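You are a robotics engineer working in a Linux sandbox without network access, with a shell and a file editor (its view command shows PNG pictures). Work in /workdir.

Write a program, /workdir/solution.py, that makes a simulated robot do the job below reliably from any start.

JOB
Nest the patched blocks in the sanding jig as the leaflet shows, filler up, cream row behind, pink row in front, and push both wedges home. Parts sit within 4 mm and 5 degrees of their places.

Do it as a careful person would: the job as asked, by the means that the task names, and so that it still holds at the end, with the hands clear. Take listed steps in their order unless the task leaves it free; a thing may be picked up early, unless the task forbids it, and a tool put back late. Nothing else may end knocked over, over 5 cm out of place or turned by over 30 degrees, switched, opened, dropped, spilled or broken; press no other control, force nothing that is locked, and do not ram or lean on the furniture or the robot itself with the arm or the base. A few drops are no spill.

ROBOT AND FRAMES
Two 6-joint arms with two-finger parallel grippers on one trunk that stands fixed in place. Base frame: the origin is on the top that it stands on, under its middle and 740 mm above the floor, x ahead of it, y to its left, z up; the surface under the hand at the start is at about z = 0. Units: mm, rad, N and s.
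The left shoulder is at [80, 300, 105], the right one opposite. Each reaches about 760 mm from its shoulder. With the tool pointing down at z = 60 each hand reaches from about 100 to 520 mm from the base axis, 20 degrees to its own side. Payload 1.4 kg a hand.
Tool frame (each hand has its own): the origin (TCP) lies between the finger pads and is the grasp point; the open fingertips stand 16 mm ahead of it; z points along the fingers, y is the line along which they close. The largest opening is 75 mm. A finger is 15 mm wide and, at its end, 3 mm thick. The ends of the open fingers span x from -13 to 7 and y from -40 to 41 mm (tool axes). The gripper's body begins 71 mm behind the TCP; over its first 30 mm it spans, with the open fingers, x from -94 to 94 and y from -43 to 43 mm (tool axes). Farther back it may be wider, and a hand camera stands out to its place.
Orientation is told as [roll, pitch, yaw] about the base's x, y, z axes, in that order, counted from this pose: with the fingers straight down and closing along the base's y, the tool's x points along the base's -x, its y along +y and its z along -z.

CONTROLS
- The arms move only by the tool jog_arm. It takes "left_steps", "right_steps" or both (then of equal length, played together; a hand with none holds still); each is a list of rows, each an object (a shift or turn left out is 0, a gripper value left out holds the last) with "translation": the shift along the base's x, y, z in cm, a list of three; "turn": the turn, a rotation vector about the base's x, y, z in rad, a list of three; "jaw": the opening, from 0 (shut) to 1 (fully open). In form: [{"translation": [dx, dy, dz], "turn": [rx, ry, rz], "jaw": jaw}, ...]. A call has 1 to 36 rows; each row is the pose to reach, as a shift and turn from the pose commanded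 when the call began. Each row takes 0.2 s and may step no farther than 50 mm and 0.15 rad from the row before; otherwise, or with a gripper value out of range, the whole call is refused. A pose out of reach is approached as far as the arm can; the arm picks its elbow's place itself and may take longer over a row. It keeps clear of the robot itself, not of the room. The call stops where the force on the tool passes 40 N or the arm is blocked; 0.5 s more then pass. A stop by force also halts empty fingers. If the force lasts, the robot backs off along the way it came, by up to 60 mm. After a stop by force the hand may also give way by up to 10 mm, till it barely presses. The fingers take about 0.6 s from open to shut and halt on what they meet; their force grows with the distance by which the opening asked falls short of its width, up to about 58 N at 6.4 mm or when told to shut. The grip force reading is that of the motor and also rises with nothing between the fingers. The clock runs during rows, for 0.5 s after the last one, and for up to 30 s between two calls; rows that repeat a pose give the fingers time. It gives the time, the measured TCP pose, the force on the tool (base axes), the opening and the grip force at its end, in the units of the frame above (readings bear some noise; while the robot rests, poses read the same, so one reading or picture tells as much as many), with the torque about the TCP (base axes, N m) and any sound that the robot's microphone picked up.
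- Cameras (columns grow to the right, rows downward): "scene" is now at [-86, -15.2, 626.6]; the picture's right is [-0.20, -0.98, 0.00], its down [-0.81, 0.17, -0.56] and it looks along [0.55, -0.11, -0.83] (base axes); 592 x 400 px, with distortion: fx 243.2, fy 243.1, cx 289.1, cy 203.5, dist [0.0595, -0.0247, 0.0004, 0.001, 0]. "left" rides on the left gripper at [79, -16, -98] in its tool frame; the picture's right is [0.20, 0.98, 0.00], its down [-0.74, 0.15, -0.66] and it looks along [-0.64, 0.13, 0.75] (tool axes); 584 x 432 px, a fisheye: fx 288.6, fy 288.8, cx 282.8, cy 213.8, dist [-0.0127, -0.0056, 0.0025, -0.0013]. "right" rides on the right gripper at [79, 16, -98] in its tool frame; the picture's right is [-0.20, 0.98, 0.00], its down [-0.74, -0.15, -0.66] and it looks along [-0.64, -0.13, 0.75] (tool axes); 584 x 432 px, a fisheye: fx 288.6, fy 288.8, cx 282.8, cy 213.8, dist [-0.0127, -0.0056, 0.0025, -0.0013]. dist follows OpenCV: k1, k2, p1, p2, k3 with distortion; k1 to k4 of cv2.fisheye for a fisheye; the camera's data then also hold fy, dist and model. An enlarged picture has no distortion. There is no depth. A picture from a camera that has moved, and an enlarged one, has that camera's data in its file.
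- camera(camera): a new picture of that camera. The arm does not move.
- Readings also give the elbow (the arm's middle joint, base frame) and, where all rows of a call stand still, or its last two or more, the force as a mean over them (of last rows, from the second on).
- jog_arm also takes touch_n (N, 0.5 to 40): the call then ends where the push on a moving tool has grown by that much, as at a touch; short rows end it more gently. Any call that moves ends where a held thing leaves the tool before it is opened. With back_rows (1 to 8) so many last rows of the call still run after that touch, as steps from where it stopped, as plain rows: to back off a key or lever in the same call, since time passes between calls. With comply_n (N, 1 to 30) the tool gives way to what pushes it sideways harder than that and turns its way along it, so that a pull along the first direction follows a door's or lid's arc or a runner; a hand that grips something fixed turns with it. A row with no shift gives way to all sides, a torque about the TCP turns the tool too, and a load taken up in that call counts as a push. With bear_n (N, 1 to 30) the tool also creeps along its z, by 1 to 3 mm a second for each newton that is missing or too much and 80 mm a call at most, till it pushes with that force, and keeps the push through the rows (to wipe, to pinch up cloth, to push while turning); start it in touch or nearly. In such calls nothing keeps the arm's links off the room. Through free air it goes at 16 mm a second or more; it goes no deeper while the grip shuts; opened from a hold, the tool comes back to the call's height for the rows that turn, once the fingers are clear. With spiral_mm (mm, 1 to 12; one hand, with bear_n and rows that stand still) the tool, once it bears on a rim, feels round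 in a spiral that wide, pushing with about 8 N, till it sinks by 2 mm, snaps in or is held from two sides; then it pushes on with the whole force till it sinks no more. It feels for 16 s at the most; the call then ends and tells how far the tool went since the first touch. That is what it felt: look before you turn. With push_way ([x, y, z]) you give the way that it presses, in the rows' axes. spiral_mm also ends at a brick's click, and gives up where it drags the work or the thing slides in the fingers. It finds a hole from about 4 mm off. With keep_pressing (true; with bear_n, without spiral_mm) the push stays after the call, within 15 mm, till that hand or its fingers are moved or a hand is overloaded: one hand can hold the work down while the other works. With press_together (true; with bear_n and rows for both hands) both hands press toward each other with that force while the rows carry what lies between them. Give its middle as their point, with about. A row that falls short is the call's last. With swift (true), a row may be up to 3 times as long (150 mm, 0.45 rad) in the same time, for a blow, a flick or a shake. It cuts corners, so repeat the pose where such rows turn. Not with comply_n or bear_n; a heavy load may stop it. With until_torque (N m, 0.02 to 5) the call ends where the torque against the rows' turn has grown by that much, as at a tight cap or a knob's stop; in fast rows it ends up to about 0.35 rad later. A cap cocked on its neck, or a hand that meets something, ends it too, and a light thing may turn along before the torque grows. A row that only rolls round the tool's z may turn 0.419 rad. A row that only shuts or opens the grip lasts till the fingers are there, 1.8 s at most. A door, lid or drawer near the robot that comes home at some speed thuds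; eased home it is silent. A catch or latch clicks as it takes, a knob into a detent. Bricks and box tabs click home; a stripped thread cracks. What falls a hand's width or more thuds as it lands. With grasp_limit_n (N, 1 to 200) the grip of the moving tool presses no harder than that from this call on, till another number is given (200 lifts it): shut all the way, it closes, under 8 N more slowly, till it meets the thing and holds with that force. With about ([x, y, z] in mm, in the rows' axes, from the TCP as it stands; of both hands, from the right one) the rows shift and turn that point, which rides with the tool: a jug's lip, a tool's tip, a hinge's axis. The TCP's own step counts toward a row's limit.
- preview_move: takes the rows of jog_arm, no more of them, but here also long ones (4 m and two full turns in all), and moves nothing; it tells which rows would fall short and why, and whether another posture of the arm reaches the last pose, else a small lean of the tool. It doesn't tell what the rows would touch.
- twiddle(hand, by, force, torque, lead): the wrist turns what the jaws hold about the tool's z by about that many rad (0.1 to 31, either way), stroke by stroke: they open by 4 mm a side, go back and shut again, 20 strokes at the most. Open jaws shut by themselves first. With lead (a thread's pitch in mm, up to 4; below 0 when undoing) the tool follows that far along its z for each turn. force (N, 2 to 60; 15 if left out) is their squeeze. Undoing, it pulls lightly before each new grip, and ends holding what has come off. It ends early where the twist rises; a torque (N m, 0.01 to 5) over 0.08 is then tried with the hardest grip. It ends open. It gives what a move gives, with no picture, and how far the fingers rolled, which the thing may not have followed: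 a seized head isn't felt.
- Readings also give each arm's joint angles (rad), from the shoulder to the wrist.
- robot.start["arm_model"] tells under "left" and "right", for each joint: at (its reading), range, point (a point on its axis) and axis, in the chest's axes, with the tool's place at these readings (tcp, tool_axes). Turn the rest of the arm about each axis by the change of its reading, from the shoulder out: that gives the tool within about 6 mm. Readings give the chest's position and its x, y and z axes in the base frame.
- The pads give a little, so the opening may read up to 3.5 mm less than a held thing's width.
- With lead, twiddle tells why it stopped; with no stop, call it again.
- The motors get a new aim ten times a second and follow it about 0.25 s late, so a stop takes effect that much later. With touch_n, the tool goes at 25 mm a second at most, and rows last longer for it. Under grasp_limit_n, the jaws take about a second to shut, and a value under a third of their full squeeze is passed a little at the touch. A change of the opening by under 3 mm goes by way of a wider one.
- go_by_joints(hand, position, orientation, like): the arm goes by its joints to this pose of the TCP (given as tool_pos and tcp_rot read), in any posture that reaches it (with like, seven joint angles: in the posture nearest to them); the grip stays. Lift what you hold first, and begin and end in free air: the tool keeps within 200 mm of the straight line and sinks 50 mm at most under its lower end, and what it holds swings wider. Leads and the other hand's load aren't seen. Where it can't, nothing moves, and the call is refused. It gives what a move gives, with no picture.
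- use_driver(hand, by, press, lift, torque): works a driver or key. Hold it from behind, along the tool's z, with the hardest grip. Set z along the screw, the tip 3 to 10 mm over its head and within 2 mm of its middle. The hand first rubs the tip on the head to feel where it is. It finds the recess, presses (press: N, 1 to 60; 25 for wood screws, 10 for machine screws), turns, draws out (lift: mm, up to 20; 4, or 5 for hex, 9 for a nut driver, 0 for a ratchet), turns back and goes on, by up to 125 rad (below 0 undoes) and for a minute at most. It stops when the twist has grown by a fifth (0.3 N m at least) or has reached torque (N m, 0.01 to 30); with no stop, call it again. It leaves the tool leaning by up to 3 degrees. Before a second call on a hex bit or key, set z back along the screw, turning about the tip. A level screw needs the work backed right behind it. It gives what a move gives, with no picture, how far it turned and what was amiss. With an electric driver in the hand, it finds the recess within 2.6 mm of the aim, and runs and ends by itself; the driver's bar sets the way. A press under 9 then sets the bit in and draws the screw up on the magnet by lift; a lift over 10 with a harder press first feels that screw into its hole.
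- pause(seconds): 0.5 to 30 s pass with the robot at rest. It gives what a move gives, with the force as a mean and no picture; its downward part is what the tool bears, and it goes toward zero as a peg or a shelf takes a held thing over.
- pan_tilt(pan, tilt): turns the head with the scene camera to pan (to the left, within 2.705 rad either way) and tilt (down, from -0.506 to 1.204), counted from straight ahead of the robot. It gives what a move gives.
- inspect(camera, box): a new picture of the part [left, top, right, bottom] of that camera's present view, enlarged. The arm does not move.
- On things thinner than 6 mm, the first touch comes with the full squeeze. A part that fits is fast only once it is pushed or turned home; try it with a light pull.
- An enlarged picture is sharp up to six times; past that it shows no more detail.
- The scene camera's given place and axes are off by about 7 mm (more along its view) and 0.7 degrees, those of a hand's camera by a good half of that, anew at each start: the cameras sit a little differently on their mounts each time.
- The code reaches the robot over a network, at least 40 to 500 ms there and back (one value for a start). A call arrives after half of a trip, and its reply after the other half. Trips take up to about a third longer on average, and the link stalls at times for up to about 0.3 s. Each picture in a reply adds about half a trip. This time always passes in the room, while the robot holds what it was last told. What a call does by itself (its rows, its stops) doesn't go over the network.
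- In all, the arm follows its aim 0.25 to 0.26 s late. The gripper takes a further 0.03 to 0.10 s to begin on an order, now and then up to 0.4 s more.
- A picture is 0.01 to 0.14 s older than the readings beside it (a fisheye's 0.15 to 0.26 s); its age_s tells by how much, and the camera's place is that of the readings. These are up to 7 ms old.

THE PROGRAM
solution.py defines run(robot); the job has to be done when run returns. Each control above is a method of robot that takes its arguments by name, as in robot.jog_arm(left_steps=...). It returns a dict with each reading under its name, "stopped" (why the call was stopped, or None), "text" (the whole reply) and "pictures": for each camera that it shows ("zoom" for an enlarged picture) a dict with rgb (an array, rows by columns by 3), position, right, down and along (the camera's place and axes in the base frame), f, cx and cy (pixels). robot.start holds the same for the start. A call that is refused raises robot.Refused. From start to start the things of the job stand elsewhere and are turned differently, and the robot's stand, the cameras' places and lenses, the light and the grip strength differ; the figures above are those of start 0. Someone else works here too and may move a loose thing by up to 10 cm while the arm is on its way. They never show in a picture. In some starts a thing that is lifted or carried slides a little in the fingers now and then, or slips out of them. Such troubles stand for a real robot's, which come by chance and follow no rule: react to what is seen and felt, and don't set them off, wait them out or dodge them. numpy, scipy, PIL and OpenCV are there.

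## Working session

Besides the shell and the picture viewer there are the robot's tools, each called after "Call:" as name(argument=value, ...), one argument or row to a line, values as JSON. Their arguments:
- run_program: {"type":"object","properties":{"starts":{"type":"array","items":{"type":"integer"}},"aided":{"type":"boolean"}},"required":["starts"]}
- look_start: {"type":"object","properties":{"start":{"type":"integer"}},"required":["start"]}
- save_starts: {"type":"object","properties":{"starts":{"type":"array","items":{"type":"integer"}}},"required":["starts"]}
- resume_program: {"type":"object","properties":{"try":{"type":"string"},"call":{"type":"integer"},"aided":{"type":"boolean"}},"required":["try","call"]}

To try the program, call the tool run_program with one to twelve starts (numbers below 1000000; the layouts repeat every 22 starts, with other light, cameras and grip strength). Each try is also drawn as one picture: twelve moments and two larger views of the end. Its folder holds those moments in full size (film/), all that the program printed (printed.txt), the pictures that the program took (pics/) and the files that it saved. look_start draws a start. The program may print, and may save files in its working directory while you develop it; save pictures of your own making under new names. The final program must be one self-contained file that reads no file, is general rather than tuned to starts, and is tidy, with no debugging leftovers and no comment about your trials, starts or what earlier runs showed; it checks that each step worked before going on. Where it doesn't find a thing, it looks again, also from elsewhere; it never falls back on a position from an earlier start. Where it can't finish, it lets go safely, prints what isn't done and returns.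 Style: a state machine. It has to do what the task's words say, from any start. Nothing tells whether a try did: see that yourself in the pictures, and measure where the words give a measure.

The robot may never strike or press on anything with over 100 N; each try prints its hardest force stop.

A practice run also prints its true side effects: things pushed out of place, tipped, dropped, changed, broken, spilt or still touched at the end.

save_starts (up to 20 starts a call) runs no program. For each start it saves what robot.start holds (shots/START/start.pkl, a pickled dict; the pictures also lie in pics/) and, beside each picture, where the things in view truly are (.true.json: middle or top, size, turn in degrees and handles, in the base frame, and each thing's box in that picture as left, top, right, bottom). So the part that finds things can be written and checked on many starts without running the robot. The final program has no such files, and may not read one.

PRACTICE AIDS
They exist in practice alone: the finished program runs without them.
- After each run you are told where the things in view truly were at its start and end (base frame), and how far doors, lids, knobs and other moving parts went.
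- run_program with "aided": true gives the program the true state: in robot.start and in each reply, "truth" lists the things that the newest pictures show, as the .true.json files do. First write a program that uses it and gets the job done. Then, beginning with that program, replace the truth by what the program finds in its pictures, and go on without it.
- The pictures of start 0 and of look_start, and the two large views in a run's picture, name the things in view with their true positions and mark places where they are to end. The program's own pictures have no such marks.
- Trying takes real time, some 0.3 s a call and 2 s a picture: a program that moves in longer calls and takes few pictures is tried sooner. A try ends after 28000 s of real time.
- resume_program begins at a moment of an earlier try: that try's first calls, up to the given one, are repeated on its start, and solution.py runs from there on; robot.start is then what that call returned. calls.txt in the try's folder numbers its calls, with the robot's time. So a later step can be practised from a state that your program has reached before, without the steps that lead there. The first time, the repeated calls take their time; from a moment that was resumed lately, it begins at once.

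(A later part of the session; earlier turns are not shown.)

```bash
cd /workdir && sed -n 108,150p src/b_model.py; cat src/d_find.py src/e_arm.py
```

```text
    yaw = pitch @ shift(z=-WRIST) @ turn(x=side * (q[4] - np.pi / 2))
    return waist, shoulder, elbow, pitch, yaw, yaw @ turn(z=side * q[5])


def joints_for(side, tools):
    """The joint angles for one or many tool poses; not a number where the arm is too short."""
    tools = np.asarray(tools)
    axes = tools[..., :3, :3] @ DOWN[:3, :3]
    wrist = tools[..., :3, 3] - tools[..., :3, :3] @ TCP_FROM_WRIST - arm_base(side)
    bearing = np.arctan2(wrist[..., 1], wrist[..., 0])
    c, s = np.cos(bearing)[..., None], np.sin(bearing)[..., None]
    ahead, across = c * axes[..., 0, :] + s * axes[..., 1, :], c * axes[..., 1, :] - s * axes[..., 0, :]
    pitch = np.arctan2(ahead[..., 2], axes[..., 2, 2])
    out = np.hypot(wrist[..., 0], wrist[..., 1]) - 20 + WRIST * np.sin(pitch)
    up = wrist[..., 2] - 105 + WRIST * np.cos(pitch)
    cosine = (out ** 2 + up ** 2 - UPPER_ARM ** 2 - FOREARM ** 2) / (2 * UPPER_ARM * FOREARM)
    bend = np.arccos(np.where(np.abs(cosine) <= 1, cosine, np.nan))
    lift = np.arctan2(out, up) - np.arctan2(FOREARM * np.sin(bend), UPPER_ARM + FOREARM * np.cos(bend))
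    return np.stack([-side * bearing, lift, bend + CRANK, pitch + np.pi - lift - bend - CRANK,
                     np.pi / 2 - side * np.arcsin(np.clip(across[..., 2], -1, 1)),
                     side * np.arctan2(across[..., 0], across[..., 1])], -1)


def room_in(q):
    """How far (rad) the joints stay from their limits and the elbow from straight; -1 out of reach."""
    bend = q[..., 2] - CRANK
    room = np.minimum(np.minimum(q - JOINT_LOW, JOINT_HIGH - q).min(-1), np.maximum(bend / 2 - 0.1, bend / 6))
    return np.nan_to_num(room, nan=-1.0)


def polar(side, tool):
    """A tool pose as bearing, radius and height from the arm's base, twist, and two parts of lean."""
    x, y, z = tool[:3, 3] - arm_base(side)
    axes = turn(z=-np.arctan2(y, x)) @ tool @ DOWN
    twist = np.arctan2(axes[1, 0] - axes[0, 1], axes[0, 0] + axes[1, 1])
    return np.r_[np.arctan2(y, x), np.hypot(x, y), z, twist, step_between(np.eye(4), turn(z=-twist) @ axes)[3:5]]


def from_polar(side, places):
    """The tool poses for one or many polar places."""
    bearing, radius, z, twist, *lean = np.asarray(places, float).T
    tools = np.zeros(bearing.shape + (4, 4)) + DOWN
    axes = Rotation.from_rotvec(np.multiply.outer(bearing + twist, [0, 0, 1])) * Rotation.from_rotvec(
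from c_view import *


# ---------------------------------------------------------------- finding things

# Tones are log(red / green), log(green / blue) and log(green), each less that of the table.
TONES = {BLOCK: ((-0.17, -0.12, 0.15), (0.2, 0.13, 1.5)), BAR: ((0.17, 0.07, -0.8), (0.45, 0.35, 0.1)),
         WEDGE: ((0.55, -0.5, -3.0), (4.0, 1.0, 0.2)), JIG: ((0.08, 0.16, -0.2), (0.32, 0.5, 0.7))}
TONE_SLACK = np.array([0.08, 0.08, 0.25])
LYING = spread(3, 0.001, 0.001, 4)
NEAR_BY = draws(spread(4, 0.001, 0.001, 3), 3000)
PERCHED = spread(4, 4, 10, 6)
ANY_SLANT = draws(PERCHED, 12000)
AROUND = lattice(np.arange(-42, 43, 3), np.arange(-42, 43, 3), [0], [0], [0], np.arange(-5, 6, 5) * DEG)


def tones_of(rgb):
    red, green, blue = np.moveaxis(np.log(rgb + 4.0), -1, 0)
    return np.stack([red - green, green - blue, green], -1)


def likeness(tones, shape):
    low, high = TONES[shape]
    return np.clip(1 - np.maximum(low - tones, tones - high) / TONE_SLACK, 0, 1).prod(-1)


class Area:
    """A level rectangle, given by a frame and its bounds in that frame."""

    def __init__(self, frame, x, y):
        self.frame, self.x, self.y = frame, x, y

    def grid(self, pitch, z):
        x, y = np.meshgrid(np.arange(*self.x, pitch), np.arange(*self.y, pitch))
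        return apply(self.frame, np.stack([x, y, np.full(x.shape, z)], -1))


def note_table_tone(view, area, things):
    """Gives the view the tone of the bare table in it."""
    pixels = view.project(area.grid(8, 0)).reshape(-1, 2)
    pixels = np.rint(pixels[view.usable(pixels)]).astype(int)
    bare = pixels[view.cover(things)[pixels[:, 1], pixels[:, 0]] == 0]
    samples = view.smooth[bare[:, 1], bare[:, 0]] if len(bare) > 20 else view.smooth.reshape(-1, 3)
    view.table = np.median(tones_of(samples), axis=0)


def top_face(shape, pitch):
    """Samples of the shape's top: along its outline, their directions, and inside it."""
    on_top = (shape.points[:, 2] > shape.height - 0.1) & (shape.weights == 1)
    some = slice(None, None, 1 + on_top.sum() // 70)
    tangents = shape.tangents[on_top][some]
    inside = lattice(np.arange(shape.low[0], shape.high[0], pitch), np.arange(shape.low[1], shape.high[1], pitch),
                     [shape.height])
    inside = inside[shape.gap(inside - [0, 0, 3]) < -2.5]
    for pose, radius, _ in shape.ovals:
        inside = inside[np.linalg.norm(inside - pose[:3, 3], axis=1) > radius + 1.5]
    inside = inside[np.random.default_rng(0).permutation(len(inside))[:30]]
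    return shape.points[on_top][some], np.arctan2(tangents[:, 1], tangents[:, 0]), inside


def plan_of(views, shape, ground):
    """The views laid on a plane: how much each spot is an edge in 18 directions, and of the shape's tone."""
    total = np.zeros(ground.shape[:2] + (4,), np.float32)
    for view in views:
        pixels = view.project(ground)
        valid = cv2.erode(view.usable(pixels).astype(np.uint8), np.ones((3, 3))).astype(np.float32)
        tones = (tones_of(view.colours(pixels)) - view.table).astype(np.float32)
        gx, gy = (cv2.Sobel(tones, -1, *order, scale=1 / 8) * np.float32([2.5, 2.5, 1]) for order in ((1, 0), (0, 1)))
        norm = (gx * gx + gy * gy).sum(2) + 0.04 ** 2
        layers = (gy * gy - gx * gx).sum(2) / norm, -2 * (gx * gy).sum(2) / norm, likeness(tones, shape), valid
        total += np.dstack(layers) * valid[..., None]
    unseen = total[..., 3] == 0
    cosine, sine, tone = np.moveaxis(total[..., :3] / np.maximum(total[..., 3:], 1), -1, 0)
    edges = [np.clip((cosine * np.cos(a) + sine * np.sin(a) - 0.4) / 0.5, 0, 1) for a in np.arange(18) * 20 * DEG]
    return ([np.where(unseen, 0.3, cv2.GaussianBlur(edge, (0, 0), 0.7)).astype(np.float32) for edge in edges],
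            np.where(unseen, 0.3, tone).astype(np.float32))


def candidates(views, shape, area, floor, count, pitch=2.0):
    """The likeliest poses of the shape, lying on the given floor within the area."""
    ground = area.grid(pitch, floor + shape.height)
    edges, tone = plan_of(views, shape, ground)
    outline, directions, inside = top_face(shape, 3)
    rows, cols = tone.shape
    pad = int(shape.radius / pitch) + 2
    edges, tone = [np.pad(edge, pad) for edge in edges], np.pad(tone, pad)

    def mean_over(maps, points, yaw):
        total = np.zeros((rows, cols), np.float32)
        for layer, (x, y) in zip(maps, np.rint(apply(turn(z=yaw), points)[:, :2] / pitch).astype(int) + pad):
            total += layer[y:y + rows, x:x + cols]
        return total / len(points)

    best, best_yaw = np.zeros((2, rows, cols), np.float32)
    for yaw in np.arange(0, np.pi if shape is BAR else 2 * np.pi, 1.8 * pitch / shape.radius):
        bins = np.rint((directions + yaw) / (10 * DEG)).astype(int) % 18
        score = mean_over([edges[k] for k in bins], outline, yaw) * mean_over([tone] * len(inside), inside, yaw)
        best_yaw[score > best] = yaw
        np.maximum(best, score, out=best)
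    poses = []
    while len(poses) < count and best.max() > 0.12:
        row, col = np.unravel_index(best.argmax(), best.shape)
        poses.append(planar(*ground[row, col, :2], best_yaw[row, col] + yaw_of(area.frame), floor))
        taken = (120, 8) if shape is BAR else (14, 14)
        cv2.ellipse(best, (int(col), int(row)), [int(radius / pitch) for radius in taken],
                    float(best_yaw[row, col] / DEG), 0, 360, 0, -1)
    return poses


def patches(views, shape, area, count, pitch=4.0):
    """The spots in the area where a small patch has the shape's tone."""
    ground = area.grid(pitch, 20)
    tone = np.zeros(ground.shape[:2], np.float32)
    for view in views:
        pixels = view.project(ground)
        alike = likeness(tones_of(view.colours(pixels)) - view.table, shape)
        np.maximum(tone, alike ** 4 * view.usable(pixels), out=tone)
    tone, spots = cv2.GaussianBlur(tone, (0, 0), 10 / pitch) - 1.5 * cv2.GaussianBlur(tone, (0, 0), 35 / pitch), []
    while len(spots) < count and tone.max() > 0.2:
        spots.append(ground[np.unravel_index(tone.argmax(), tone.shape)][:2])
        trace("patch", spots[-1], float(tone.max()))  #dev
        tone[np.linalg.norm(ground[..., :2] - spots[-1], axis=-1) < 50] = 0
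    return spots


def merit(share, shown):
    """How well a thing explains the edges in some views, for choosing between unlike shapes."""
    return shown * (share - 0.65)


def guesses(views, shapes, pose, count):
    """The shapes, lying anyhow about the pose, where they roughly fit the view that shows most there."""
    view = max(views, key=lambda view: view.usable(view.project(AROUND[:, :3] + pose[:3, 3])).sum())
    things = [Thing(None, shape, pose @ turn(z=yaw * 15 * DEG)) for shape in shapes for yaw in range(24)]
    for thing in things:
        thing.pose = nudged(thing.pose, best_steps(view, [thing], [], pose[:3, 3], AROUND)[0])
    return sorted(things, key=lambda thing: -merit(*agreement([view], [thing])))[:count]


def tones_at(views, points, others):
    """The tones at those of the points that the views show."""
    tones = [tones_of(view.colours(view.project(points)[None])[0])[view.shows(points, others)] - view.table
             for view in views]
    return np.concatenate(tones)


def refit(views, thing, others, covariance=LYING, trials=NEAR_BY, count=2, blur=1):
    """The thing as the views show it near its pose, the share of its edges borne out and the weight of all."""
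    def starts():
        yield thing.pose
        for view in views:
            for step in best_steps(view, [thing], others, thing.pose[:3, 3], trials, count, blur):
                yield nudged(thing.pose, step)

    fits = []
    for pose in starts():
        trial = thing.at(pose)
        fit_thing(views, trial, others, covariance, (5, 3, 2, 2) if blur < 2 or not fits else (9, 7, 5, 3, 2, 2))
        fits.append((trial, *agreement(views, [trial], others)))
        if fits[-1][1] > 0.9:
            break
    return max(fits, key=lambda fit: fit[1] + 0.04 * (fit is fits[0]))


def fit_perched(views, thing, others):
    """Like refit, but at any slant; the thing is then moved along the line of sight till it rests on something.

    A top face looks the same at two mirrored slants, so both are tried.
    """
    thing = refit(views, thing, others, 4 * PERCHED, ANY_SLANT, 3, 2)[0]
    top = thing.pose @ shift(z=thing.shape.height)
    sight = at_most(top[:3, 3] - views[0].pose[:3, 3], 1)
    top[:3, :3] = (np.eye(3) - 2 * np.outer(sight, sight)) @ top[:3, :3] * [1, 1, -1]
    fits = [refit(views, start, others, 4 * PERCHED, 0.3 * ANY_SLANT)
            for start in (thing, thing.at(top @ shift(z=-thing.shape.height)))]
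    thing, share, shown = max(fits, key=lambda fit: merit(*fit[1:]))
    trials = (thing.at(shift(*mm * sight) @ thing.pose) for mm in range(-50, 50))
    return next((trial for trial in trials if clearance(trial.skin(), others + [TABLE], 2) < -1), thing), share, shown


def find_camera(view, things, others, prior, covariance):
    """Searches, coarse to fine, where the view was taken. Returns its agreement, pose and that pose's covariance."""
    def moved(scale, trials, count, blur):
        steps = best_steps(view, things, others, view.pose[:3, 3], draws(scale * covariance, trials), count, blur)
        return [nudged(view.pose, -step) for step in steps]

    view.pose, fits = prior, []
    for view.pose in moved(2, 6000, 6, 4):
        for scale, blur in ((0.3, 3), (0.05, 2)):
            view.pose = moved(scale, 2000, 1, blur)[0]
        left = fit_camera([view], [things], others, 2 * covariance, (8, 5, 3, 2, 2), prior)
        fits.append((*agreement([view], things, others), view.pose, left))
        if fits[-1][0] > 0.85:
            break
    return max(fits, key=lambda fit: fit[0])


def in_sight(views, thing):
    """The views that have a fair part of the thing in them."""
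    points = apply(thing.pose, thing.shape.rim[::5])
    return [view for view in views if view.usable(view.project(points)).mean() > 0.15]
from d_find import *


# ---------------------------------------------------------------- the arms

class Trouble(Exception):
    """A step did not come out as planned."""


ROW_MM, ROW_RAD, ROWS = 45.0, 0.13, 36
FREE_LAG = np.array([3, 3, 5, DEG, DEG, DEG])   # a free hand rests nearer than this to its commanded pose

# What makes the true tool pose differ from the read one, as means and spreads: joint offsets,
# give under the hand's weight, the base against the scene, the tool against the wrist.
ERROR_MEAN = np.r_[np.zeros(6), -0.004, -0.001, -0.009, -0.02, np.zeros(12)]
ERROR_SPREAD = np.r_[0.01, 0.01, 0.008, 0.02, 0.035, 0.03, 0.002, 0.003, 0.004, 0.004,
                     9, 9, 2, 0.3 * DEG, DEG, DEG, 1, 1, 2, 0.3 * DEG, 0.3 * DEG, DEG]
FIRST_DOUBT = np.diag(ERROR_SPREAD ** 2)
PLAY = spread(0.9, 0.6, 0.2, 0.2)

# How a part slides between the pads, about them and in the tool's axes: a little, and at the most.
PADS = np.array([0, 0, TIP - 4])
SLIDE = {shape: np.diag(np.square([mm, 0.5, mm, 0.7 * DEG, 1.2 * mm * DEG, 0.7 * DEG]))
         for shape, mm in ((BLOCK, 5), (WEDGE, 5), (BAR, 1.5))}
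SLIDES = lattice(np.arange(-16, 17, 2), [0], np.arange(-16, 17, 2), [0], np.arange(-24, 25, 2) * DEG, [0])


def error_slopes(side, reading):
    """How each of those errors nudges the tool."""
    q = joints_for(side, reading)
    frames = arm_frames(side, np.where(np.isnan(q), [0, 1.2, CRANK, 0.5, np.pi / 2, 0], q))
    point, axes = reading[:3, 3], reading[:3, :3]
    hinges = [frame[:3, k] * sign for frame, k, sign in zip(frames, (2, 1, 1, 1, 0, 2), (-side, 1, 1, 1, side, side))]
    joints = np.array([np.r_[np.cross(hinge, point - frame[:3, 3]), hinge] for hinge, frame in zip(hinges, frames)]).T
    load = (lever(axes @ [-25, 0, -95]) @ joints)[2, 1:5] / [300, 300, 100, 100]
    return np.hstack([joints, joints[:, 1:5] * load, lever(point - arm_base(side)), np.kron(np.eye(2), axes)])


class Rig:
    """The robot's calls; every reply brings both arms up to date."""

    def __init__(self, robot):
        self.robot = robot
        self.arms = [Arm(self, name, robot.start) for name in SIDES]

    def call(self, control, **arguments):
        try:
            reply = getattr(self.robot, control)(**arguments)
        except self.robot.Refused as refusal:
            raise Trouble(f"{control} was refused: {refusal}") from refusal
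        if "left_tool_pos" in reply:
            for arm in self.arms:
                arm.note(reply)
        return reply

    def view(self, camera, box=None):
        if box is None:
            return View(self.call("camera", camera=camera)["pictures"][camera])
        return View(self.call("inspect", camera=camera, box=[int(edge) for edge in box])["pictures"]["zoom"])

    def other(self, arm):
        return self.arms[arm is self.arms[0]]

    def bodies(self):
        return [thing for arm in self.arms for thing in arm.body()]


class Arm:
    """One arm. Its poses are true ones, as far as its camera has shown how its readings err."""

    def __init__(self, rig, name, start):
        self.rig, self.name, self.side = rig, name, SIDES[name]
        self.note(start)
        self.aim = self.reading
        self.mount = None
        self.errors, self.doubt = ERROR_MEAN, FIRST_DOUBT
        self.local_error = np.zeros(6)
        self.held = None    # the part between the fingers, posed in the tool's frame
        self.gripped = None     # that pose as the grip was planned
        self.barred = []    # tool poses at which the robot would not go on
        self.shunned = []   # tool poses at which a step failed

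    def note(self, reply):
        self.reading = shift(*reply[self.name + "_tool_pos"])
        self.reading[:3, :3] = Rotation.from_euler("xyz", reply[self.name + "_tcp_rot"]).as_matrix() @ DOWN[:3, :3]
        self.opening = reply[self.name + "_opening"]

    def error_at(self, reading):
        return error_slopes(self.side, reading) @ self.errors + self.local_error

    @property
    def tool(self):
        return nudged(self.reading, self.error_at(self.reading))

    @property
    def load(self):
        """The held part, where it is now."""
        return self.held.at(self.tool @ self.held.pose)

    def lead(self, most):
        """How far the command is ahead of the soft arm, cut to so many mm."""
        return at_most(self.aim[:3, 3] - self.reading[:3, 3], most)

    def reading_for(self, tool):
        reading = tool
        for _ in range(3):
            reading = nudged(tool, -self.error_at(reading))
        return reading

    def on_stand(self, tools):
        """One or many tool poses in the frame of the robot's stand, which differs a little from the scene's."""
        base = shift(*arm_base(self.side))
        return base @ inverse(nudged(base, self.errors[10:16])) @ tools @ inverse(nudged(np.eye(4), self.errors[16:]))

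    def joints(self, tools):
        return joints_for(self.side, self.on_stand(tools))

    def room(self, tools):
        q = self.joints(np.asarray(tools))
        return np.minimum(room_in(q), room_in(q - self.errors[:6]))

    def body(self):
        return hand_of(self.tool, self.opening) + links_of(self.side, joints_for(self.side, self.reading))

    # ------------------------------------------------------------ moving

    def rows_along(self, start, path, pace):
        """Readings one row apart along the path, setting off and arriving gently."""
        poses = [start] + [self.reading_for(tool) for tool in path]
        steps = [step_between(a, b) for a, b in zip(poses, poses[1:])]
        lengths = [max(np.linalg.norm(s[:3]) / ROW_MM, np.linalg.norm(s[3:]) / ROW_RAD) / pace + 1e-6 for s in steps]
        marks = np.r_[0, np.cumsum(lengths)]
        count = int(marks[-1] + 1.5) + (2 if marks[-1] > 1 else 0)
        speeds = np.minimum(1, np.minimum(np.arange(count) + 1, np.arange(count, 0, -1) - 0.3) / 2.5)
        rows = []
        for mark in np.cumsum(speeds) / speeds.sum() * marks[-1]:
            k = min(np.searchsorted(marks, mark) - 1, len(steps) - 1)
            rows.append(nudged(poses[k], steps[k] * (mark - marks[k]) / lengths[k]))
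        return rows

    def send(self, rows, opening=None, **options):
        """Plays rows of readings. Returns why the arm was stopped, if it was."""
        while rows:
            now, rows = rows[:ROWS], rows[ROWS:]
            steps = [step_between(self.aim, row) for row in now]
            jaw = {} if opening is None else {"jaw": float(np.clip(opening / WIDEST, 0, 1))}
            steps = [{"translation": (step[:3] / 10).tolist(), "turn": step[3:].tolist(), **jaw} for step in steps]
            reply = self.rig.call("jog_arm", **{self.name + "_steps": steps}, **options)
            trace("send", self.name, len(now), opening, options, reply["stopped"] and reply["stopped"][:60], step_between(now[-1], self.reading) * U, reply[self.name + "_wrist_force"], self.opening)  #dev
            if "out of reach" in reply["text"]:
                self.aim = self.reading
                self.barred.append(self.tool)
                raise Trouble(f"the {self.name} arm doesn't reach")
            if reply["stopped"]:
                self.aim = self.aim_after(reply["stopped"], [self.aim] + now)
                return reply["stopped"]
            self.aim = now[-1]
        return None

    def aim_after(self, stop, rows):
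        """The commanded pose after a stop: the reading, put on the line of the row if that is told and near."""
        told = re.search(r"row (\d+).*row's line", stop)
        if not told:
            return self.reading
        start, end = rows[int(told[1]) - 1], rows[int(told[1])]
        way, ahead = (end - start)[:3, 3], (end - self.reading)[:3, 3]
        aside = ahead - way * (ahead @ way) / (way @ way + 1e-9)
        return shift(*aside) @ self.reading if way @ way > 1e-4 and np.linalg.norm(aside) < 4.5 else self.reading

    def move(self, legs, opening=None, pace=1.0, **options):
        """Moves along legs, each a list of tool poses. Returns why the arm was stopped, if it was."""
        rows = [self.aim]
        for leg in legs:
            rows += self.rows_along(rows[-1], leg, pace)
        return self.send(rows[1:] + rows[-1:], opening, **options)

    def go(self, legs, opening=None, pace=1.0, **options):
        """A move that should meet nothing."""
        stopped = self.move(legs, opening, pace, **options)
        if stopped:
            raise Trouble(f"the {self.name} arm was stopped: {stopped}")
        lag = step_between(self.aim, self.reading)
        if "touch_n" not in options:
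            self.aim = nudged(self.aim, lag - np.clip(lag, -FREE_LAG, FREE_LAG))
        if np.linalg.norm(lag[:3]) > 14:
            raise Trouble(f"the {self.name} arm is held back")

    def set_jaw(self, opening, **options):
        return self.send([self.aim] * 3, opening, **options)

    def relax(self, opening):
        """Opens the fingers, and takes back a sideways lead that would make the freed hand jump."""
        return self.send([shift(*(self.lead(2) - self.lead(30))[:2]) @ self.aim] * 3, opening)

    # ------------------------------------------------------------ the hand's camera

    def find_mount(self):
        """Finds how the camera really sits from where it shows the fingers. Ends with them open."""
        views, fingers = [], []
        for opening in (30, WIDEST):
            self.set_jaw(opening)
            views.append(self.rig.view(self.name))
            fingers.append(fingers_of(np.eye(4), self.opening))
        views[0].pose = told = inverse(self.reading) @ views[-1].told
        trials = np.pad(lattice(*[np.arange(-12, 12.1, 1.5)] * 3), ((0, 0), (0, 3)))
        fits = []
        for step in best_steps(views[0], fingers[0], [], np.zeros(3), trials, 3, outline_only=True):
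            views[0].pose = nudged(told, -step)
            fit_camera(views, fingers, [], spread(4, 4, 0.3, 0.3), prior=told, outline_only=True)
            shares = [agreement([view], own, outline_only=True)[0] for view, own in zip(views, fingers)]
            fits.append((np.mean(shares), views[0].pose))
        share, self.mount = max(fits, key=lambda fit: fit[0])
        trace("mount", self.name, share, step_between(told, self.mount) * U)  #dev
        return share > 0.5

    def snap(self, things):
        """A picture from the hand's camera, without the hand and what it holds, whose pose is brought up to date."""
        view = self.rig.view(self.name)
        view.pose = self.mount
        view.mask_out(hand_of(np.eye(4), self.opening)[:3], 4)
        if self.held:
            self.fit_held(view, [thing.at(inverse(self.tool) @ thing.pose) for thing in things])
            view.mask_out([self.held], 4)
        view.pose = self.tool @ self.mount
        return view

    def fit_held(self, view, others):
        """Refits the held part, starting from a pose that is square between the pads."""
        slid = step_between(self.gripped, self.held.pose) * [1, 0, 1, 0, 1, 0]
        square = self.held.at(nudged(self.gripped, slid))
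        to_part = lever(square.pose[:3, 3] - PADS)
        covariance = to_part @ SLIDE[square.shape.upright] @ to_part.T
        fitted, share, _ = refit([view], square, others, covariance, SLIDES @ to_part.T, 10, 2)
        fitted, share, _ = refit([view], fitted, others, covariance, SLIDES @ to_part.T / 2.5, 5)
        trace("held", share, step_between(self.held.pose, fitted.pose) * U, step_between(self.gripped, fitted.pose) * U)  #dev
        if share < 0.6:
            raise Trouble(f"the {self.name} hand's camera doesn't show the part in the fingers")
        self.held.pose = fitted.pose

    def locate(self, view, things, others):
        """Poses the hand's view among the things, and learns from it. Returns whether they fit.

        Where they don't, it doubts all that it has learnt and searches more widely.
        """
        slopes = error_slopes(self.side, self.reading)
        tool = nudged(self.reading, slopes @ self.errors)
        prior = tool @ self.mount
        to_camera = lever(prior[:3, 3] - tool[:3, 3])

        def fit(doubt):
            expected = slopes @ doubt @ slopes.T + PLAY
            return *find_camera(view, things, others, prior, to_camera @ expected @ to_camera.T), doubt, expected

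        best = fit(self.doubt)
        if best[0] < 0.7 and best[1] > 120:
            wide = fit(FIRST_DOUBT)
            best = wide if wide[0] > max(0.8, best[0] + 0.2) else best
        share, shown, view.pose, left, doubt, expected = best
        found = step_between(tool, view.pose @ inverse(self.mount))
        trace("locate", self.name, share, shown, found * U, "exp", np.sqrt(np.diag(expected))[:3], "left", np.sqrt(np.diag(left)) * U)  #dev
        if share < 0.5 or shown < 25:
            view.pose = self.tool @ self.mount
            return False
        to_tool = np.linalg.inv(to_camera)
        gain = doubt @ slopes.T @ np.linalg.inv(expected) * (share > 0.75)
        self.errors = self.errors + gain @ found
        self.doubt = doubt - gain @ (expected - to_tool @ left @ to_tool.T / 2) @ gain.T
        self.local_error = found - slopes @ gain @ found
        return True
```

```bash
cd /workdir && cat src/f_scene.py
```

```text
from e_arm import *


# ---------------------------------------------------------------- what lies where

PINKISH, FILLER_SHADE = 0.035, 0.22     # in tones: a pink top is redder than this, and filler darker than its top
HELD_BAR = np.diag(np.square([3, 0.6, 2, 0.3 * DEG, 2 * DEG, 0.25 * DEG]))     # the doubt in its pose, in its own axes

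# How near its place a part has to be (mm, rad): as it is laid in, once the rows are pushed together, and in the end.
LAID, READY, HOME = (6.5, 8 * DEG), (3.3, 4 * DEG), (3.9, 4.8 * DEG)


class Scene:
    """The jig, the leaflet and the parts, as last seen."""

    def __init__(self, rig):
        self.rig = rig
        self.jig = self.leaflet = None
        self.parts, self.misfits = [], []   # misfits lie near their places, but not near enough
        self.changed = False                # whether a part has gone from where it lay since the last survey
        self.lost = []                      # such parts and dropped ones, where they last were
        self.camera_error, self.whole = np.eye(4), None     # how the head's camera really sits; its last full view
        self.cells = self.unseen = None     # spots on the bench, and how much each is worth a look

    def things(self, but=None):
        return [thing for thing in [self.jig, self.leaflet] + self.parts if thing and thing is not but]

    def obstacles(self, but=None):
        wall = [Thing("wall", WALL, self.jig.pose)] if self.jig else []
        return self.things(but) + wall + [TABLE]

    def bench(self):
        return Area(self.jig.pose, (-520, 230), (-600, 600))

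    def board(self):
        return Area(self.jig.pose, (-260, 80), (-260, 260))

    def missing(self, shape):
        kinds = [kind for kind in COUNTS if SHAPES[kind] is shape]
        return sum(COUNTS[kind] for kind in kinds) - sum(part.shape.upright is shape for part in self.parts)

    # ------------------------------------------------------------ the head's camera

    def head_view(self, box=None):
        view = self.rig.view("scene", box)
        view.pose = view.told @ self.camera_error
        view.mask_out(self.rig.bodies(), 1)
        return view

    def close_up(self, pose, solid):
        """An enlarged picture that holds the solid at that pose."""
        pixels = self.whole.project(apply(pose, solid.reshape(-1, 3)))
        size = np.array(self.whole.rgb.shape[1::-1])
        half = size * np.clip((np.ptp(pixels, axis=0) / size).max() * 1.06, 1 / 6, 1) / 2
        middle = np.clip((pixels.min(0) + pixels.max(0)) / 2, half, size - half)
        return self.head_view([*(middle - half), *(middle + half)])

    def tiles(self, whole):
        """Enlarged pictures that cover the bench."""
        pixels = whole.project(self.bench().grid(20, 20)).reshape(-1, 2)
        pixels = pixels[whole.usable(pixels)]
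        size = np.array(whole.rgb.shape[1::-1]) / 2.8
        low, high = pixels.min(0), pixels.max(0)
        counts = np.ceil((high - low - 6) / (size - 6)).astype(int)
        corners = lattice(*[np.linspace(a, max(a, b - s), n) for a, b, s, n in zip(low, high, size, counts)])
        views = []
        for corner in corners:
            inside = ((pixels >= corner) & (pixels <= corner + size)).all(1)
            if inside.sum() > 15:
                views.append(self.head_view([*corner, *np.minimum(corner + size, whole.rgb.shape[1::-1])]))
                pixels = pixels[~inside]
        return views

    def find_jig(self, whole):
        """Finds the jig, and from its known size how the head's camera really sits."""
        note_table_tone(whole, Area(np.eye(4), (0, 550), (-450, 450)), [])
        for pose in candidates([whole], JIG, Area(np.eye(4), (50, 800), (-650, 650)), 0, 3, pitch=4.0):
            jig = Thing("jig", JIG, pose)
            fit_thing([whole], jig, [], spread(5, 0.001, 0.001, 2), (3, 2, 2))
            view = self.close_up(jig.pose, JIG.corners)
            fit_camera([view], [[jig]], [], spread(8, 10, 1, 1), (10, 8, 6, 4, 3, 2, 2), view.told)
            share = agreement([view], [jig])[0]
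            trace("jig", xyw(jig.pose), share, step_between(view.told, view.pose) * U)  #dev
            if share > 0.55:
                self.jig, self.camera_error = jig, inverse(view.told) @ view.pose
                whole.pose = whole.told @ self.camera_error
                return True
        return False

    def find_leaflet(self, whole):
        fits = []
        for y in (-140, -70, 0, 70, 140):
            leaflet = Thing("leaflet", LEAFLET, self.jig.pose @ shift(130, y))
            trials = lattice(np.arange(-60, 61, 5), np.arange(-50, 51, 5), [0], [0], [0], np.arange(-14, 15) * DEG)
            trials[:, :2] = trials[:, :2] @ self.jig.pose[:2, :2].T
            leaflet.pose = nudged(leaflet.pose, best_steps(whole, [leaflet], [], leaflet.pose[:3, 3], trials, blur=1)[0])
            fit_thing([whole], leaflet, [], spread(10, 0.001, 0.001, 3), (5, 4, 3, 2, 2))
            fits.append((agreement([whole], [leaflet])[0], leaflet))
        share, leaflet = max(fits, key=lambda fit: fit[0])
        trace("leaflet", xyw(inverse(self.jig.pose) @ leaflet.pose), [round(f[0], 2) for f in fits])  #dev
        if share > 0.5:
            self.leaflet = leaflet

    # ------------------------------------------------------------ the parts

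    def name(self, views, part):
        """Gives the part its kind by the tone of its top, if that shows and suits its shape."""
        tones, filler = (tones_at(views, apply(part.pose, points), self.things(but=part))
                         for points in (top_face(part.shape, 3)[2], apply(FILLER, lattice([-2, 2], [-1, 1], [0]))))
        if len(tones) < 6 or likeness(tones, part.shape).mean() < 0.4:
            return
        if part.shape is BLOCK: trace("filler", len(filler) and float(np.median(tones[:, 2]) - np.median(filler[:, 2])))  #dev
        if part.shape is BLOCK and len(filler) and np.median(tones[:, 2]) - np.median(filler[:, 2]) < FILLER_SHADE:
            return
        part.redness = np.median(tones[:, 0])
        part.kind = {BAR: "bar", WEDGE: "wedge", BLOCK: "pink" if part.redness > PINKISH else "cream"}[part.shape]

    def sort_blocks(self):
        """With all blocks in sight and falling into two halves by tone, the redder half is pink."""
        blocks = sorted((part for part in self.parts if part.shape is BLOCK), key=lambda part: part.redness)
        steps = np.diff([block.redness for block in blocks])
        if len(blocks) == COUNTS["cream"] + COUNTS["pink"] and steps.argmax() == COUNTS["cream"] - 1:
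            for k, block in enumerate(blocks):
                block.kind = "cream" if k < COUNTS["cream"] else "pink"
            trace("redness", np.array([block.redness for block in blocks]))  #dev

    def overlaps(self, part):
        return clearance(np.vstack([part.skin(), apply(part.pose, part.shape.inside)]), self.things(but=part), 1) < -4

    def floor_at(self, pose):
        return BOARD if self.jig.gap(np.r_[pose[:2, 3], 1]) < 0 else 0.0

    def fit_lying(self, views, part):
        """Fits a part that lies flat. Returns the share of its edges borne out and the weight of all."""
        others = self.things(but=part)
        part.pose = refit(views, part, others)[0].pose
        if part.shape is BAR:
            slid = [part.at(part.pose @ shift(x)) for x in np.arange(-120, 121, 4)]
            part.pose = max(slid, key=lambda bar: np.prod(agreement(views, [bar], others))).pose
            fit_thing(views, part, others, LYING)
        return agreement(views, [part], others)

    def find_parts(self, views, area, floor=0.0):
        """Looks in the views for the parts that are missing."""
        for shape in (BAR, WEDGE, BLOCK):
            if not self.missing(shape):
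                continue
            found, poses = [], candidates(views, shape, area, floor, 18 if shape is BLOCK else 6)
            for pose in poses + [self.jig.pose @ place.pose for place in PLACES if SHAPES[place.kind] is shape]:
                part = Thing(None, shape, pose)
                own = in_sight(views, part)
                if own and self.floor_at(pose) == floor and not self.overlaps(part):
                    found.append((*self.fit_lying(own, part), part, own))
            for share, shown, part, own in sorted(found, key=lambda fit: -fit[0] ** 4 * fit[1]):
                if share > 0.8 and shown > 30 and self.missing(shape) and not self.overlaps(part):
                    self.name(own, part)
                    if part.kind:
                        self.parts.append(part)
                if share > 0.6 and (part.kind or not self.overlaps(part)): trace("part", part.kind, xyw(self.on_jig(part)), floor, share, shown)  #dev
        self.sort_blocks()

    def find_fallen(self, views, lost):
        """Looks round where a part was lost whether it has come to lie on another face, or perched on something."""
        shape, blanked = lost.shape.upright, [view.without(self.parts) for view in views]
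        for spot in patches(blanked, shape, Area(shift(*lost.pose[:2, 3]), (-170, 170), (-170, 170)), 3):
            near = guesses(blanked, [shape, *OVERTURNED[shape]], shift(*spot, self.floor_at(shift(*spot))), 14)
            for fit in (refit, fit_perched):
                fits = [fit(own, part, self.things()) for part in near if (own := in_sight(views, part))]
                fits = [(merit(share, shown), part) for part, share, shown in fits
                        if share > 0.8 and shown > 30 and not self.overlaps(part)]
                for m, part in fits: trace("fallen", [shape, *OVERTURNED[shape]].index(part.shape), step_between(np.eye(4), self.on_jig(part)) * U, tilt_of(part.pose) / DEG, m)  #dev
                if fits:
                    part = max(fits, key=lambda fit: fit[0])[1]
                    part.kind, part.redness = lost.kind, lost.redness
                    self.parts.append(part)
                    return

    def track(self, views, part):
        """Refits a known part. Returns whether the views show it there, or None if they show too little."""
        own = in_sight(views, part)
        if not own:
            return None
        trial, share, shown = refit(own, part, self.things(but=part))
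        trace("track", part.kind, xyw(self.on_jig(trial)), xyw(trial.pose) - xyw(part.pose), share, shown)  #dev
        if shown < 30:
            return None
        found = bool(share > 0.6 and self.jig.gap(apply(trial.pose, trial.shape.rim) + [0, 0, 2]).min() > -1.8)
        if found:
            part.pose = trial.pose
        return found

    def confirm(self, views, part):
        """Refits a part, afresh from its place if it has one, and forgets it if the views deny it."""
        found = self.track(views, part)
        for place in PLACES:
            if found is False and self.sits(part, place):
                twin = part.at(self.jig.pose @ place.pose)
                self.parts.remove(part)
                found = self.track(views, twin)
                self.parts.append(part)
                part.pose = twin.pose
        if found is False:
            self.forget(part)

    def forget(self, part):
        self.parts.remove(part)
        self.lost.append(part)
        self.changed = True

    def lose(self, arm):
        """Notes where the held part has left the hand."""
        self.lost.append(arm.load)
        arm.held = None

    def put_down(self, part):
        self.parts.append(part)
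        self.misfits = [other for other in self.misfits if other is not part]

    def survey(self):
        """Brings everything up to date with the head's camera. Returns whether the jig is in sight."""
        whole = self.whole = self.head_view()
        if not self.jig and not self.find_jig(whole):
            return False
        if not self.leaflet:
            self.find_leaflet(whole)
        views = self.tiles(whole)
        for view in views:
            note_table_tone(view, self.bench(), self.things())
        for part in list(self.parts):
            self.confirm(views, part)
        self.changed = False
        self.find_parts(views, self.bench())
        self.find_parts(views, self.board(), BOARD)
        for lost in self.lost[:-4:-1]:
            if self.missing(lost.shape.upright):
                self.find_fallen(views, lost)
        self.lost = [lost for lost in self.lost if self.missing(lost.shape.upright)]
        self.cells = self.bench().grid(25, 15).reshape(-1, 3)
        seen = np.any([view.usable(view.project(self.cells)) for view in views], axis=0)
        self.unseen = np.where(seen, 0.03, 1.0) * (np.abs(apply(inverse(self.jig.pose), self.cells)[:, 1]) < 540)
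        return True

    def inspect(self):
        """Refits the parts in the jig in enlarged pictures, and notes those that sit too loosely."""
        views = [self.close_up(self.jig.pose, prism(box(-165, 25, y - 105, y + 105), 0, FENCE)) for y in (-95, 95)]
        for part in [part for part in self.parts if not self.is_loose(part)]:
            self.confirm(views, part)
        self.misfits, within = [], HOME if any(map(self.occupant, WEDGES)) else READY
        self.misfits = [part for place in PLACES
                        if not place.push and (part := self.occupant(place)) and not self.sits(part, place, within)]

    def look(self, arm, sure=True, moved=None):
        """Takes a picture with the hand's camera, finds the hand from it, and checks the parts near by."""
        view = arm.snap(self.things())
        robot = self.rig.other(arm).body() + arm.body()[4:6]
        located = arm.locate(view, [self.jig] + [part for part in self.parts if part is not moved], self.things() + robot)
        if sure and not located:
            raise Trouble(f"the {arm.name} hand's camera doesn't show what was expected")
        view.mask_out(robot)
        for part in [part for part in self.parts if located and part is not moved]:
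            if apart(part.pose, arm.tool)[0] < 90 + part.shape.radius:
                if not self.is_loose(part):
                    self.track([view], part)
                else:
                    share, shown = agreement([view], [part], self.things())
                    self.changed |= bool(share < 0.4 and shown > 50)
        if sure and arm.held and arm.held.shape is BAR:
            self.look_at_ends(arm)
        return view

    def look_at_ends(self, arm):
        """Refits a held bar with the head's camera, which tells far better how it lies lengthwise."""
        bar = arm.load
        views = [self.close_up(bar.pose, prism(box(x - 50, x + 50, -30, 30), 0, 20)) for x in (-140, 140)]
        axes = np.kron(np.eye(2), bar.pose[:3, :3])
        covariance = axes @ HELD_BAR @ axes.T
        fitted, share, shown = refit(views, bar, self.things(), covariance, draws(4 * covariance, 8000), 4)
        trace("ends", share, shown, step_between(self.on_jig(bar), self.on_jig(fitted)) * U)  #dev
        if share > 0.7 and shown > 20:
            arm.held.pose = inverse(arm.tool) @ fitted.pose
        elif shown > 60:
            raise Trouble("the head's camera doesn't show the bar in the fingers")

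    def look_for_parts(self, arm):
        view = self.look(arm, sure=False)
        ahead = view.pose[:3, 3] + 200 * view.pose[:3, 2]
        area = Area(shift(*ahead[:2]), (-240, 240), (-240, 240))
        note_table_tone(view, area, self.things())
        for floor in (0.0, BOARD):
            self.find_parts([view], area, floor)

    # ------------------------------------------------------------ parts and places

    def on_jig(self, part):
        return inverse(self.jig.pose) @ part.pose

    def is_loose(self, part):
        return bool(part.pose[2, 3] < BOARD / 2)

    def miss(self, part, pose):
        """The step from a pose in the jig's frame to the part, in that frame."""
        turns = (0, np.pi) if part.shape is BAR else (0,)
        steps = [step_between(pose @ turn(z=angle), self.on_jig(part)) for angle in turns]
        return min(steps, key=lambda step: np.linalg.norm(step[3:]))

    def sits(self, part, place, within=LAID):
        if part.kind != place.kind or not part.shape.is_upright or part in self.misfits:
            return False
        off, turned = np.linalg.norm(self.miss(part, place.pose).reshape(2, 3), axis=1)
        return off < within[0] and turned < within[1] and off + turned * part.shape.radius < 10

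    def occupant(self, place):
        return next((part for part in self.parts if self.sits(part, place)), None)

    def is_home(self, place):
        return any(self.sits(part, place, HOME) for part in self.parts)

    def spare(self):
        """The parts that are in no place."""
        return [part for part in self.parts if not any(self.sits(part, place) for place in PLACES)]

    def is_lined_up(self, part, place):
        """Whether the part lies on the board where a push takes it to the place."""
        if not place.push or part.kind != place.kind or not part.shape.is_upright or self.is_loose(part):
            return False
        miss, way = self.miss(part, place.pose), np.r_[place.push, 0]
        along = miss[:3] @ way
        before, across, turned = {BAR: (20, 5, 5 * DEG), WEDGE: (85, 14, 12 * DEG)}[part.shape]
        return -before < along < 6 and np.linalg.norm(miss[:3] - along * way) < across and abs(miss[5]) < turned
```

```bash
cd /workdir && sed -n 1,290p src/g_plan.py
```

```text
from f_scene import *


# ---------------------------------------------------------------- planning

LEANS = np.arange(-50, 51, 5) * DEG
RADII = (None, 400, 300, 210, 170)  # at which a hand may swing round its arm's base; None is its own
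EASINGS = np.array(sorted(lattice(np.arange(0, 200, 10), np.arange(7) * -0.07), key=lambda way: way @ [1, -400]))
CARRY = 44.0            # height of a carried part's underside
OVER_JIG = 57.0         # the same above the jig
TILT = 60 * DEG         # an overturned part that is let go so far tilted sinks onto its next face
UNDER_HAND = lattice(np.arange(-70, 71, 20), np.arange(-130, -20, 20), [4])     # the room that the hand then needs
HOVER = 1.2             # a part is let go this far above the board, so that it slides freely till then


def lowest_at(tool, z):
    """The tool, raised or lowered so that the lowest point of its fingers is at that height."""
    return raised(tool, z - apply(tool, FINGERS[1].corners)[:, 2].min())


class Grip:
    """A way to hold a part: the tool's pose in the part's frame, and how awkward that is."""

    def __init__(self, shape, station, bite, flip, lean):
        x, y, self.width, off_centre = station
        pads = shift(x, y) @ turn(z=flip) @ turn(y=lean) @ DOWN
        self.pose, self.bite = lowest_at(pads @ shift(1.5, 0, 4 - TIP), shape.height - bite), bite
        self.cost = off_centre + (lean / (25 * DEG)) ** 2


# Stations are x and y on the part, its width there, and a cost for being off its middle.
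STATIONS = {BLOCK: [(0, 0, 35.8, 0)], BAR: [(x, 0, 20, abs(x) / 30) for x in (0, -35, 35, -70, 70)],
            WEDGE: [(42, 0, 38, 0), (8, 8.2, 21.7, 1)]}
BITES = {BLOCK: (8.5, 16), BAR: (12, 13), WEDGE: (10, 14)}      # how far down the fingers hold: in the jig, elsewhere
STATIONS |= {shape: [(0, 0, 2 * shape.high[1] + 0.5, 0)] for shape in sum(OVERTURNED.values(), [])}
BITES |= {shape: (max(9, shape.height - 20),) * 2 for shape in sum(OVERTURNED.values(), [])}


@cache
def grips_on(shape, deep=False, aside=0.0):
    return [Grip(shape, (x + aside, *rest), BITES[shape][deep], flip, lean)
            for x, *rest in STATIONS[shape] for flip in (0, np.pi) for lean in LEANS]


def overshot(slide):
    """The slide, lengthened by what the joints' friction and play swallow."""
    length = np.linalg.norm(slide)
    return slide * (1 + min(1.0, 1.5 / length)) if length else slide


def parked_tool(side):
    return from_polar(side, [2.4 * side, 335, 125, 0, 0, -0.15])


def parked_body(side):
    return hand_of(parked_tool(side), WIDEST) + links_of(side, joints_for(side, parked_tool(side)))


def within_reach(arm, place):
    """The polar place, drawn toward the middle of the arm's reach and leant outward as far as it needs."""
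    drawn = place + EASINGS @ [[0, np.sign(380 - place[1]), 0, 0, 0, 0], [0, 0, 0, 0, np.sin(place[3]), np.cos(place[3])]]
    return drawn[np.argmax(arm.room(from_polar(arm.side, drawn)) > 0.05)]


def above(arm, tool, height):
    return from_polar(arm.side, within_reach(arm, polar(arm.side, raised(tool, height))))


def drawn_in(arm, tool):
    """The tool, shifted toward the arm's base by the few mm that it may be out of reach."""
    tools = from_polar(arm.side, polar(arm.side, tool) - np.outer(np.arange(10), [0, 1, 0, 0, 0, 0]))
    return tools[np.argmax(arm.room(tools) > 0.015)]


def polar_line(side, a, b):
    count = int(np.abs((b - a) * [max(a[1], b[1]), 1, 1, 200, 200, 200]).max() / 18) + 1
    return list(from_polar(side, np.linspace(a, b, count + 1)[1:]))


def mishaps(poses, tools, height):
    """How many of the poses lie near each of the tool poses, above or below it by up to that height."""
    count = np.zeros(np.shape(tools)[:-2])
    for pose in poses:
        offsets = (tools - pose)[..., :3, 3] / [20, 20, height]
        cosine = ((tools * pose)[..., :3, :3].sum((-1, -2)) - 1) / 2
        count += (np.linalg.norm(offsets, axis=-1) < 1) & (cosine > np.cos(12 * DEG))
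    return count


def is_clear(arm, tools, opening, obstacles, margin, held=None):
    """Whether the arm reaches all the poses and keeps off the obstacles and off the robot itself."""
    tools = np.asarray(tools)
    if arm.room(tools).min() < min(0.025, 0.025 + margin / 100) or margin > 0 and mishaps(arm.barred, tools, 20).any():
        return False
    hand = hand_of(np.eye(4), opening)
    fingers = np.vstack([thing.skin() for thing in hand[:2] + [held] * bool(held)])
    body = np.vstack([thing.skin() for thing in hand[2:]])
    for points, gap in ((fingers, margin), (body, margin + 4)):
        if clearance(swept(tools, points), obstacles, gap) < gap:
            return False
    links, gap = [links_of(arm.side, q) for q in arm.joints(tools)], margin + 8
    if clearance(np.vstack([link.skin() for own in links for link in own[1:]]), obstacles + STAND, gap) < gap:
        return False
    whole = np.vstack([fingers, body])
    return all(clearance(apply(tool, whole), STAND, 30) >= margin + 5 and
               clearance(apply(tool, whole), own[:2], 30) >= margin + 13
               for tool, own in zip(arm.on_stand(tools), links))


def route(arm, start, goal, opening, obstacles, held=None, radii=RADII, margin=5):
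    """Legs that lead up, round the arm's base and down to the goal; a held part stays level if it can."""
    @cache
    def leg(p, q):
        return polar_line(arm.side, np.array(p), np.array(q))

    @cache
    def is_free(p, q, gap):
        return is_clear(arm, leg(p, q), opening, obstacles, gap, held)

    a, b = tuple(polar(arm.side, start)), tuple(polar(arm.side, goal))
    for height in max(a[2], b[2], 0 if held else 90) + np.array([0, 18, 45, 100, 180]):
        up, over = (tuple(within_reach(arm, np.r_[end[:2], height, end[3:]])) for end in (a, b))
        if not all(is_free(*span) for span in ((over, over, margin), (up, up, margin), (a, up, -4), (over, b, 0))):
            continue
        turnings = (up[3:], over[3:]), (over[3:], over[3:]), (up[3:], up[3:]), ((a[3], 0, 0), (b[3], 0, 0))
        for (early, late), radius in product(turnings, radii):
            marks = [up, (a[0], radius or up[1], height, *early), (b[0], radius or over[1], height, *late), over]
            spans = list(zip(marks, marks[1:]))
            if all(arm.room(leg(*span)).min() > 0.025 for span in spans) and all(
                    is_free(*span, margin) for span in spans):
                return [leg(p, q) for p, q in [(a, up), *spans, (over, b)] if p != q] or [[goal]]
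    return None


def grip_costs(arm, poses, grips, lift):
    """How awkward each grip is on a part at each of the poses; infinite where the arm can't."""
    tools = np.asarray(poses)[..., None, :, :] @ np.array([grip.pose for grip in grips])
    room = np.minimum(arm.room(tools), arm.room(raised(tools, lift)))
    from_mast = np.linalg.norm((tools @ [-30, 0, -100, 1])[..., :2] - STAND[0].pose[:2, 3], axis=-1)
    costs = 0.06 / np.maximum(room, 0.06) + [grip.cost / 2 for grip in grips] + np.clip((170 - from_mast) / 12, 0, 4)
    costs += 3 * mishaps(arm.shunned, tools, 150) + 9 * mishaps(arm.barred, tools, 60)
    return np.where((room > 0.06) & (costs < 9), costs, np.inf)


class Transfer:
    """One part taken by one arm to a goal: a place in the jig, or a spot on the table."""

    def __init__(self, arm, part, grip, goal, place=None):
        self.arm, self.part, self.grip, self.goal, self.place = arm, part, grip, goal, place
        self.tilts = goal is not None and goal[2, 2] < np.cos(TILT / 2)
        self.opening = grip.width + 16
        self.release = grip.width + (6 if self.tilts or place and place.push else 13)

    def way_in(self):
        """The tool's poses from where it looks at the part down to where it grips."""
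        tool = self.part.pose @ self.grip.pose
        return [above(self.arm, tool, CARRY), raised(tool, self.grip.bite + 6), tool]

    def way_down(self):
        """The tool's poses from where it looks at the goal down to where it lets go."""
        tool = self.goal @ (inverse(self.arm.held.pose) if self.arm.held else self.grip.pose)
        if not self.place:
            tool = max(tool, lowest_at(tool, 3), key=lambda pose: pose[2, 3])
        return [raised(tool, OVER_JIG - BOARD if self.place else CARRY), tool]


class Stroke:
    """Shut fingers that come down on or beside a part and slide it: to a place in the jig, or along the table."""

    def __init__(self, arm, part, tools, place=None):
        self.arm, self.part, self.place = arm, part, place
        self.relative = [inverse(part.pose) @ tool for tool in tools]

    def tools(self):
        return [self.part.pose @ pose for pose in self.relative]


STROKE_GAP = 5.0
STROKE_LENGTHS = np.arange(10, 101, 5)
STROKE_WAYS = np.array([apply(turn(z=angle), [1, 0, 0]) for angle in np.arange(24) * 15 * DEG])
STROKE_AXES = np.array([turn(z=swing) @ turn(y=-lean) @ turn(z=twist) @ DOWN for swing, lean, twist in lattice(
    np.r_[0, 25, -25] * DEG, np.r_[0, 10, -10, 20, -20, 30, -30, 40:76:5] * DEG, [np.pi / 2, -np.pi / 2, 0])
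    if not swing or lean >= 40 * DEG])
BLADE = np.vstack([finger.rim[finger.rim[:, 2] > -12] for finger in FINGERS.values()])


class Contact:
    """Where a finger meets a part to slide it, in the part's frame: at a side with its normal, or on top."""

    def __init__(self, point, normal=None):
        self.point, self.on_top = point, normal is None
        self.normal = np.zeros(3) if self.on_top else normal

    def pressed(self, tool):
        """The tool, aimed so much lower that the soft arm keeps the touch; it is softer the more the tool leans."""
        return raised(tool, -18 + 12 * tool[2, 2] ** 2 if self.on_top else -3)

    def starts(self, pose, bearing):
        """Tool poses, the most upright first, with the shut fingers just short of the contact."""
        point, outward, starts = apply(pose, self.point), pose[:3, :3] @ self.normal, []
        for axes in turn(z=bearing) @ STROKE_AXES:
            for depth in (2,) if self.on_top else (16, 9) if axes[2, 2] < -np.cos(66 * DEG) else ():
                tool = raised(axes, point[2] - depth - apply(axes, BLADE)[:, 2].min())
                low = apply(tool, BLADE)
                low = low[low[:, 2] < (low[:, 2].min() + 1 if self.on_top else point[2])]
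                front = np.average(low, 0, np.exp((low.mean(0) - low) @ outward / 1.5))
                starts.append(shift(*(point - front + STROKE_GAP * outward)[:2]) @ tool)
        return np.array(starts)


def side_contacts(shape, way):
    """Behind the part's middle, so that it won't turn, on a side that the finger won't slip along."""
    for aside in (0, 5, -5):
        ray = shape.inside.mean(0) + aside * np.cross(way, [0, 0, 1]) - np.outer(np.arange(0, 200, 0.5), way)
        point = ray[np.argmax(shape.gap(ray) > 0)]
        normal = (shape.gap(point + 3 * np.eye(3)) - shape.gap(point - 3 * np.eye(3))) / 6
        if normal @ way < -0.82:
            yield Contact(np.r_[point[:2], shape.height], normal * [1, 1, 0])


def top_contacts(shape, way):
    """Near the part's middle line, and so far back on the top that the part won't tip."""
    spots = shape.inside[(shape.gap(shape.inside) < -5) & (np.abs(shape.inside[:, 0]) < 45)]
    aside = np.abs(np.cross(spots - shape.inside.mean(0), way)[:, 2])
    fit = (aside < 14) & (shape.gap(spots + 18 * way) < 0) & (shape.gap(spots * [1, 1, 1.95]) < 0)
    spots = spots[fit][np.argsort(aside[fit])]
    if len(spots):
        for spot in (spots[0], spots[np.argmax(spots @ way)]):
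            yield Contact(np.r_[spot[:2], shape.height])


class Planner:
    """Chooses which arm takes which part, and how."""

    def __init__(self, scene):
        self.scene, self.arms = scene, scene.rig.arms

    def next_move(self, places):
        """The move that comes next on the way to filling the first of the places that are left."""
        scene, place = self.scene, places[0]
        for part in scene.parts:
            if scene.is_lined_up(part, place) and (move := self.push(part, place)):
                return move
        astray = [part for part in scene.spare() if not scene.is_loose(part)
                  and not any(scene.is_lined_up(part, later) for later in places[1:])]
        for part in sorted(astray, key=lambda part: apart(scene.on_jig(part), place.pose)[0]):
            if move := part.kind == place.kind and self.direct(part, place) or self.staged(part):
                return move
        if len(places) > len(PLACES) - 3 and (move := self.gathering(places)):
            return move
        parts = [part for part in scene.parts if part.kind == place.kind and scene.is_loose(part)]
        parts = self.ranked(parts, [later for later in places if later.kind == place.kind])
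        for plan, part in product((self.direct, self.staged), parts):
            if move := plan(part, place):
                return move
        parts.sort(key=lambda part: self.hardship(part, part.pose))
        return next(filter(None, map(self.easing, parts)), None)

    def obstacles(self, arm, but=None):
        return self.scene.obstacles(but) + parked_body(-arm.side)

    def goals(self, place):
        goal = self.scene.jig.pose @ place.release
        return [goal, goal @ turn(z=np.pi)] if place.kind == "bar" else [goal]

    def can_come(self, arm, tool, opening):
        return route(arm, parked_tool(arm.side), tool, opening, self.obstacles(arm))

    def can_pick(self, move):
        """Whether the fingers get down beside the part; narrows their opening as far as that needs."""
        hover, near, tool = move.way_in()
        for play, margin in ((16, 2), (10, 1.5), (5, 0.3)):
            move.opening = move.grip.width + play
            if is_clear(move.arm, line(hover, near, 15) + line(near, tool, 8), move.opening,
                        self.obstacles(move.arm, move.part), margin):
                return True
        return False

    def can_put(self, move, margin=0.3):
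        """Whether the fingers get down at the goal; they push a part that is a little off back into its place."""
        homes = {self.scene.occupant(place): self.scene.jig.pose @ place.pose for place in PLACES}
        obstacles = [thing.at(homes.get(thing, thing.pose)) for thing in self.obstacles(move.arm, move.part)]
        return is_clear(move.arm, line(*move.way_down(), 15), move.release, obstacles, margin)

    def can_carry(self, move):
        held = move.part.at(inverse(move.grip.pose))
        return self.can_come(move.arm, move.way_in()[0], move.opening) and route(
            move.arm, move.way_in()[0], move.way_down()[0], move.grip.width, self.obstacles(move.arm, move.part), held)

    def direct_ways(self, part, place):
```

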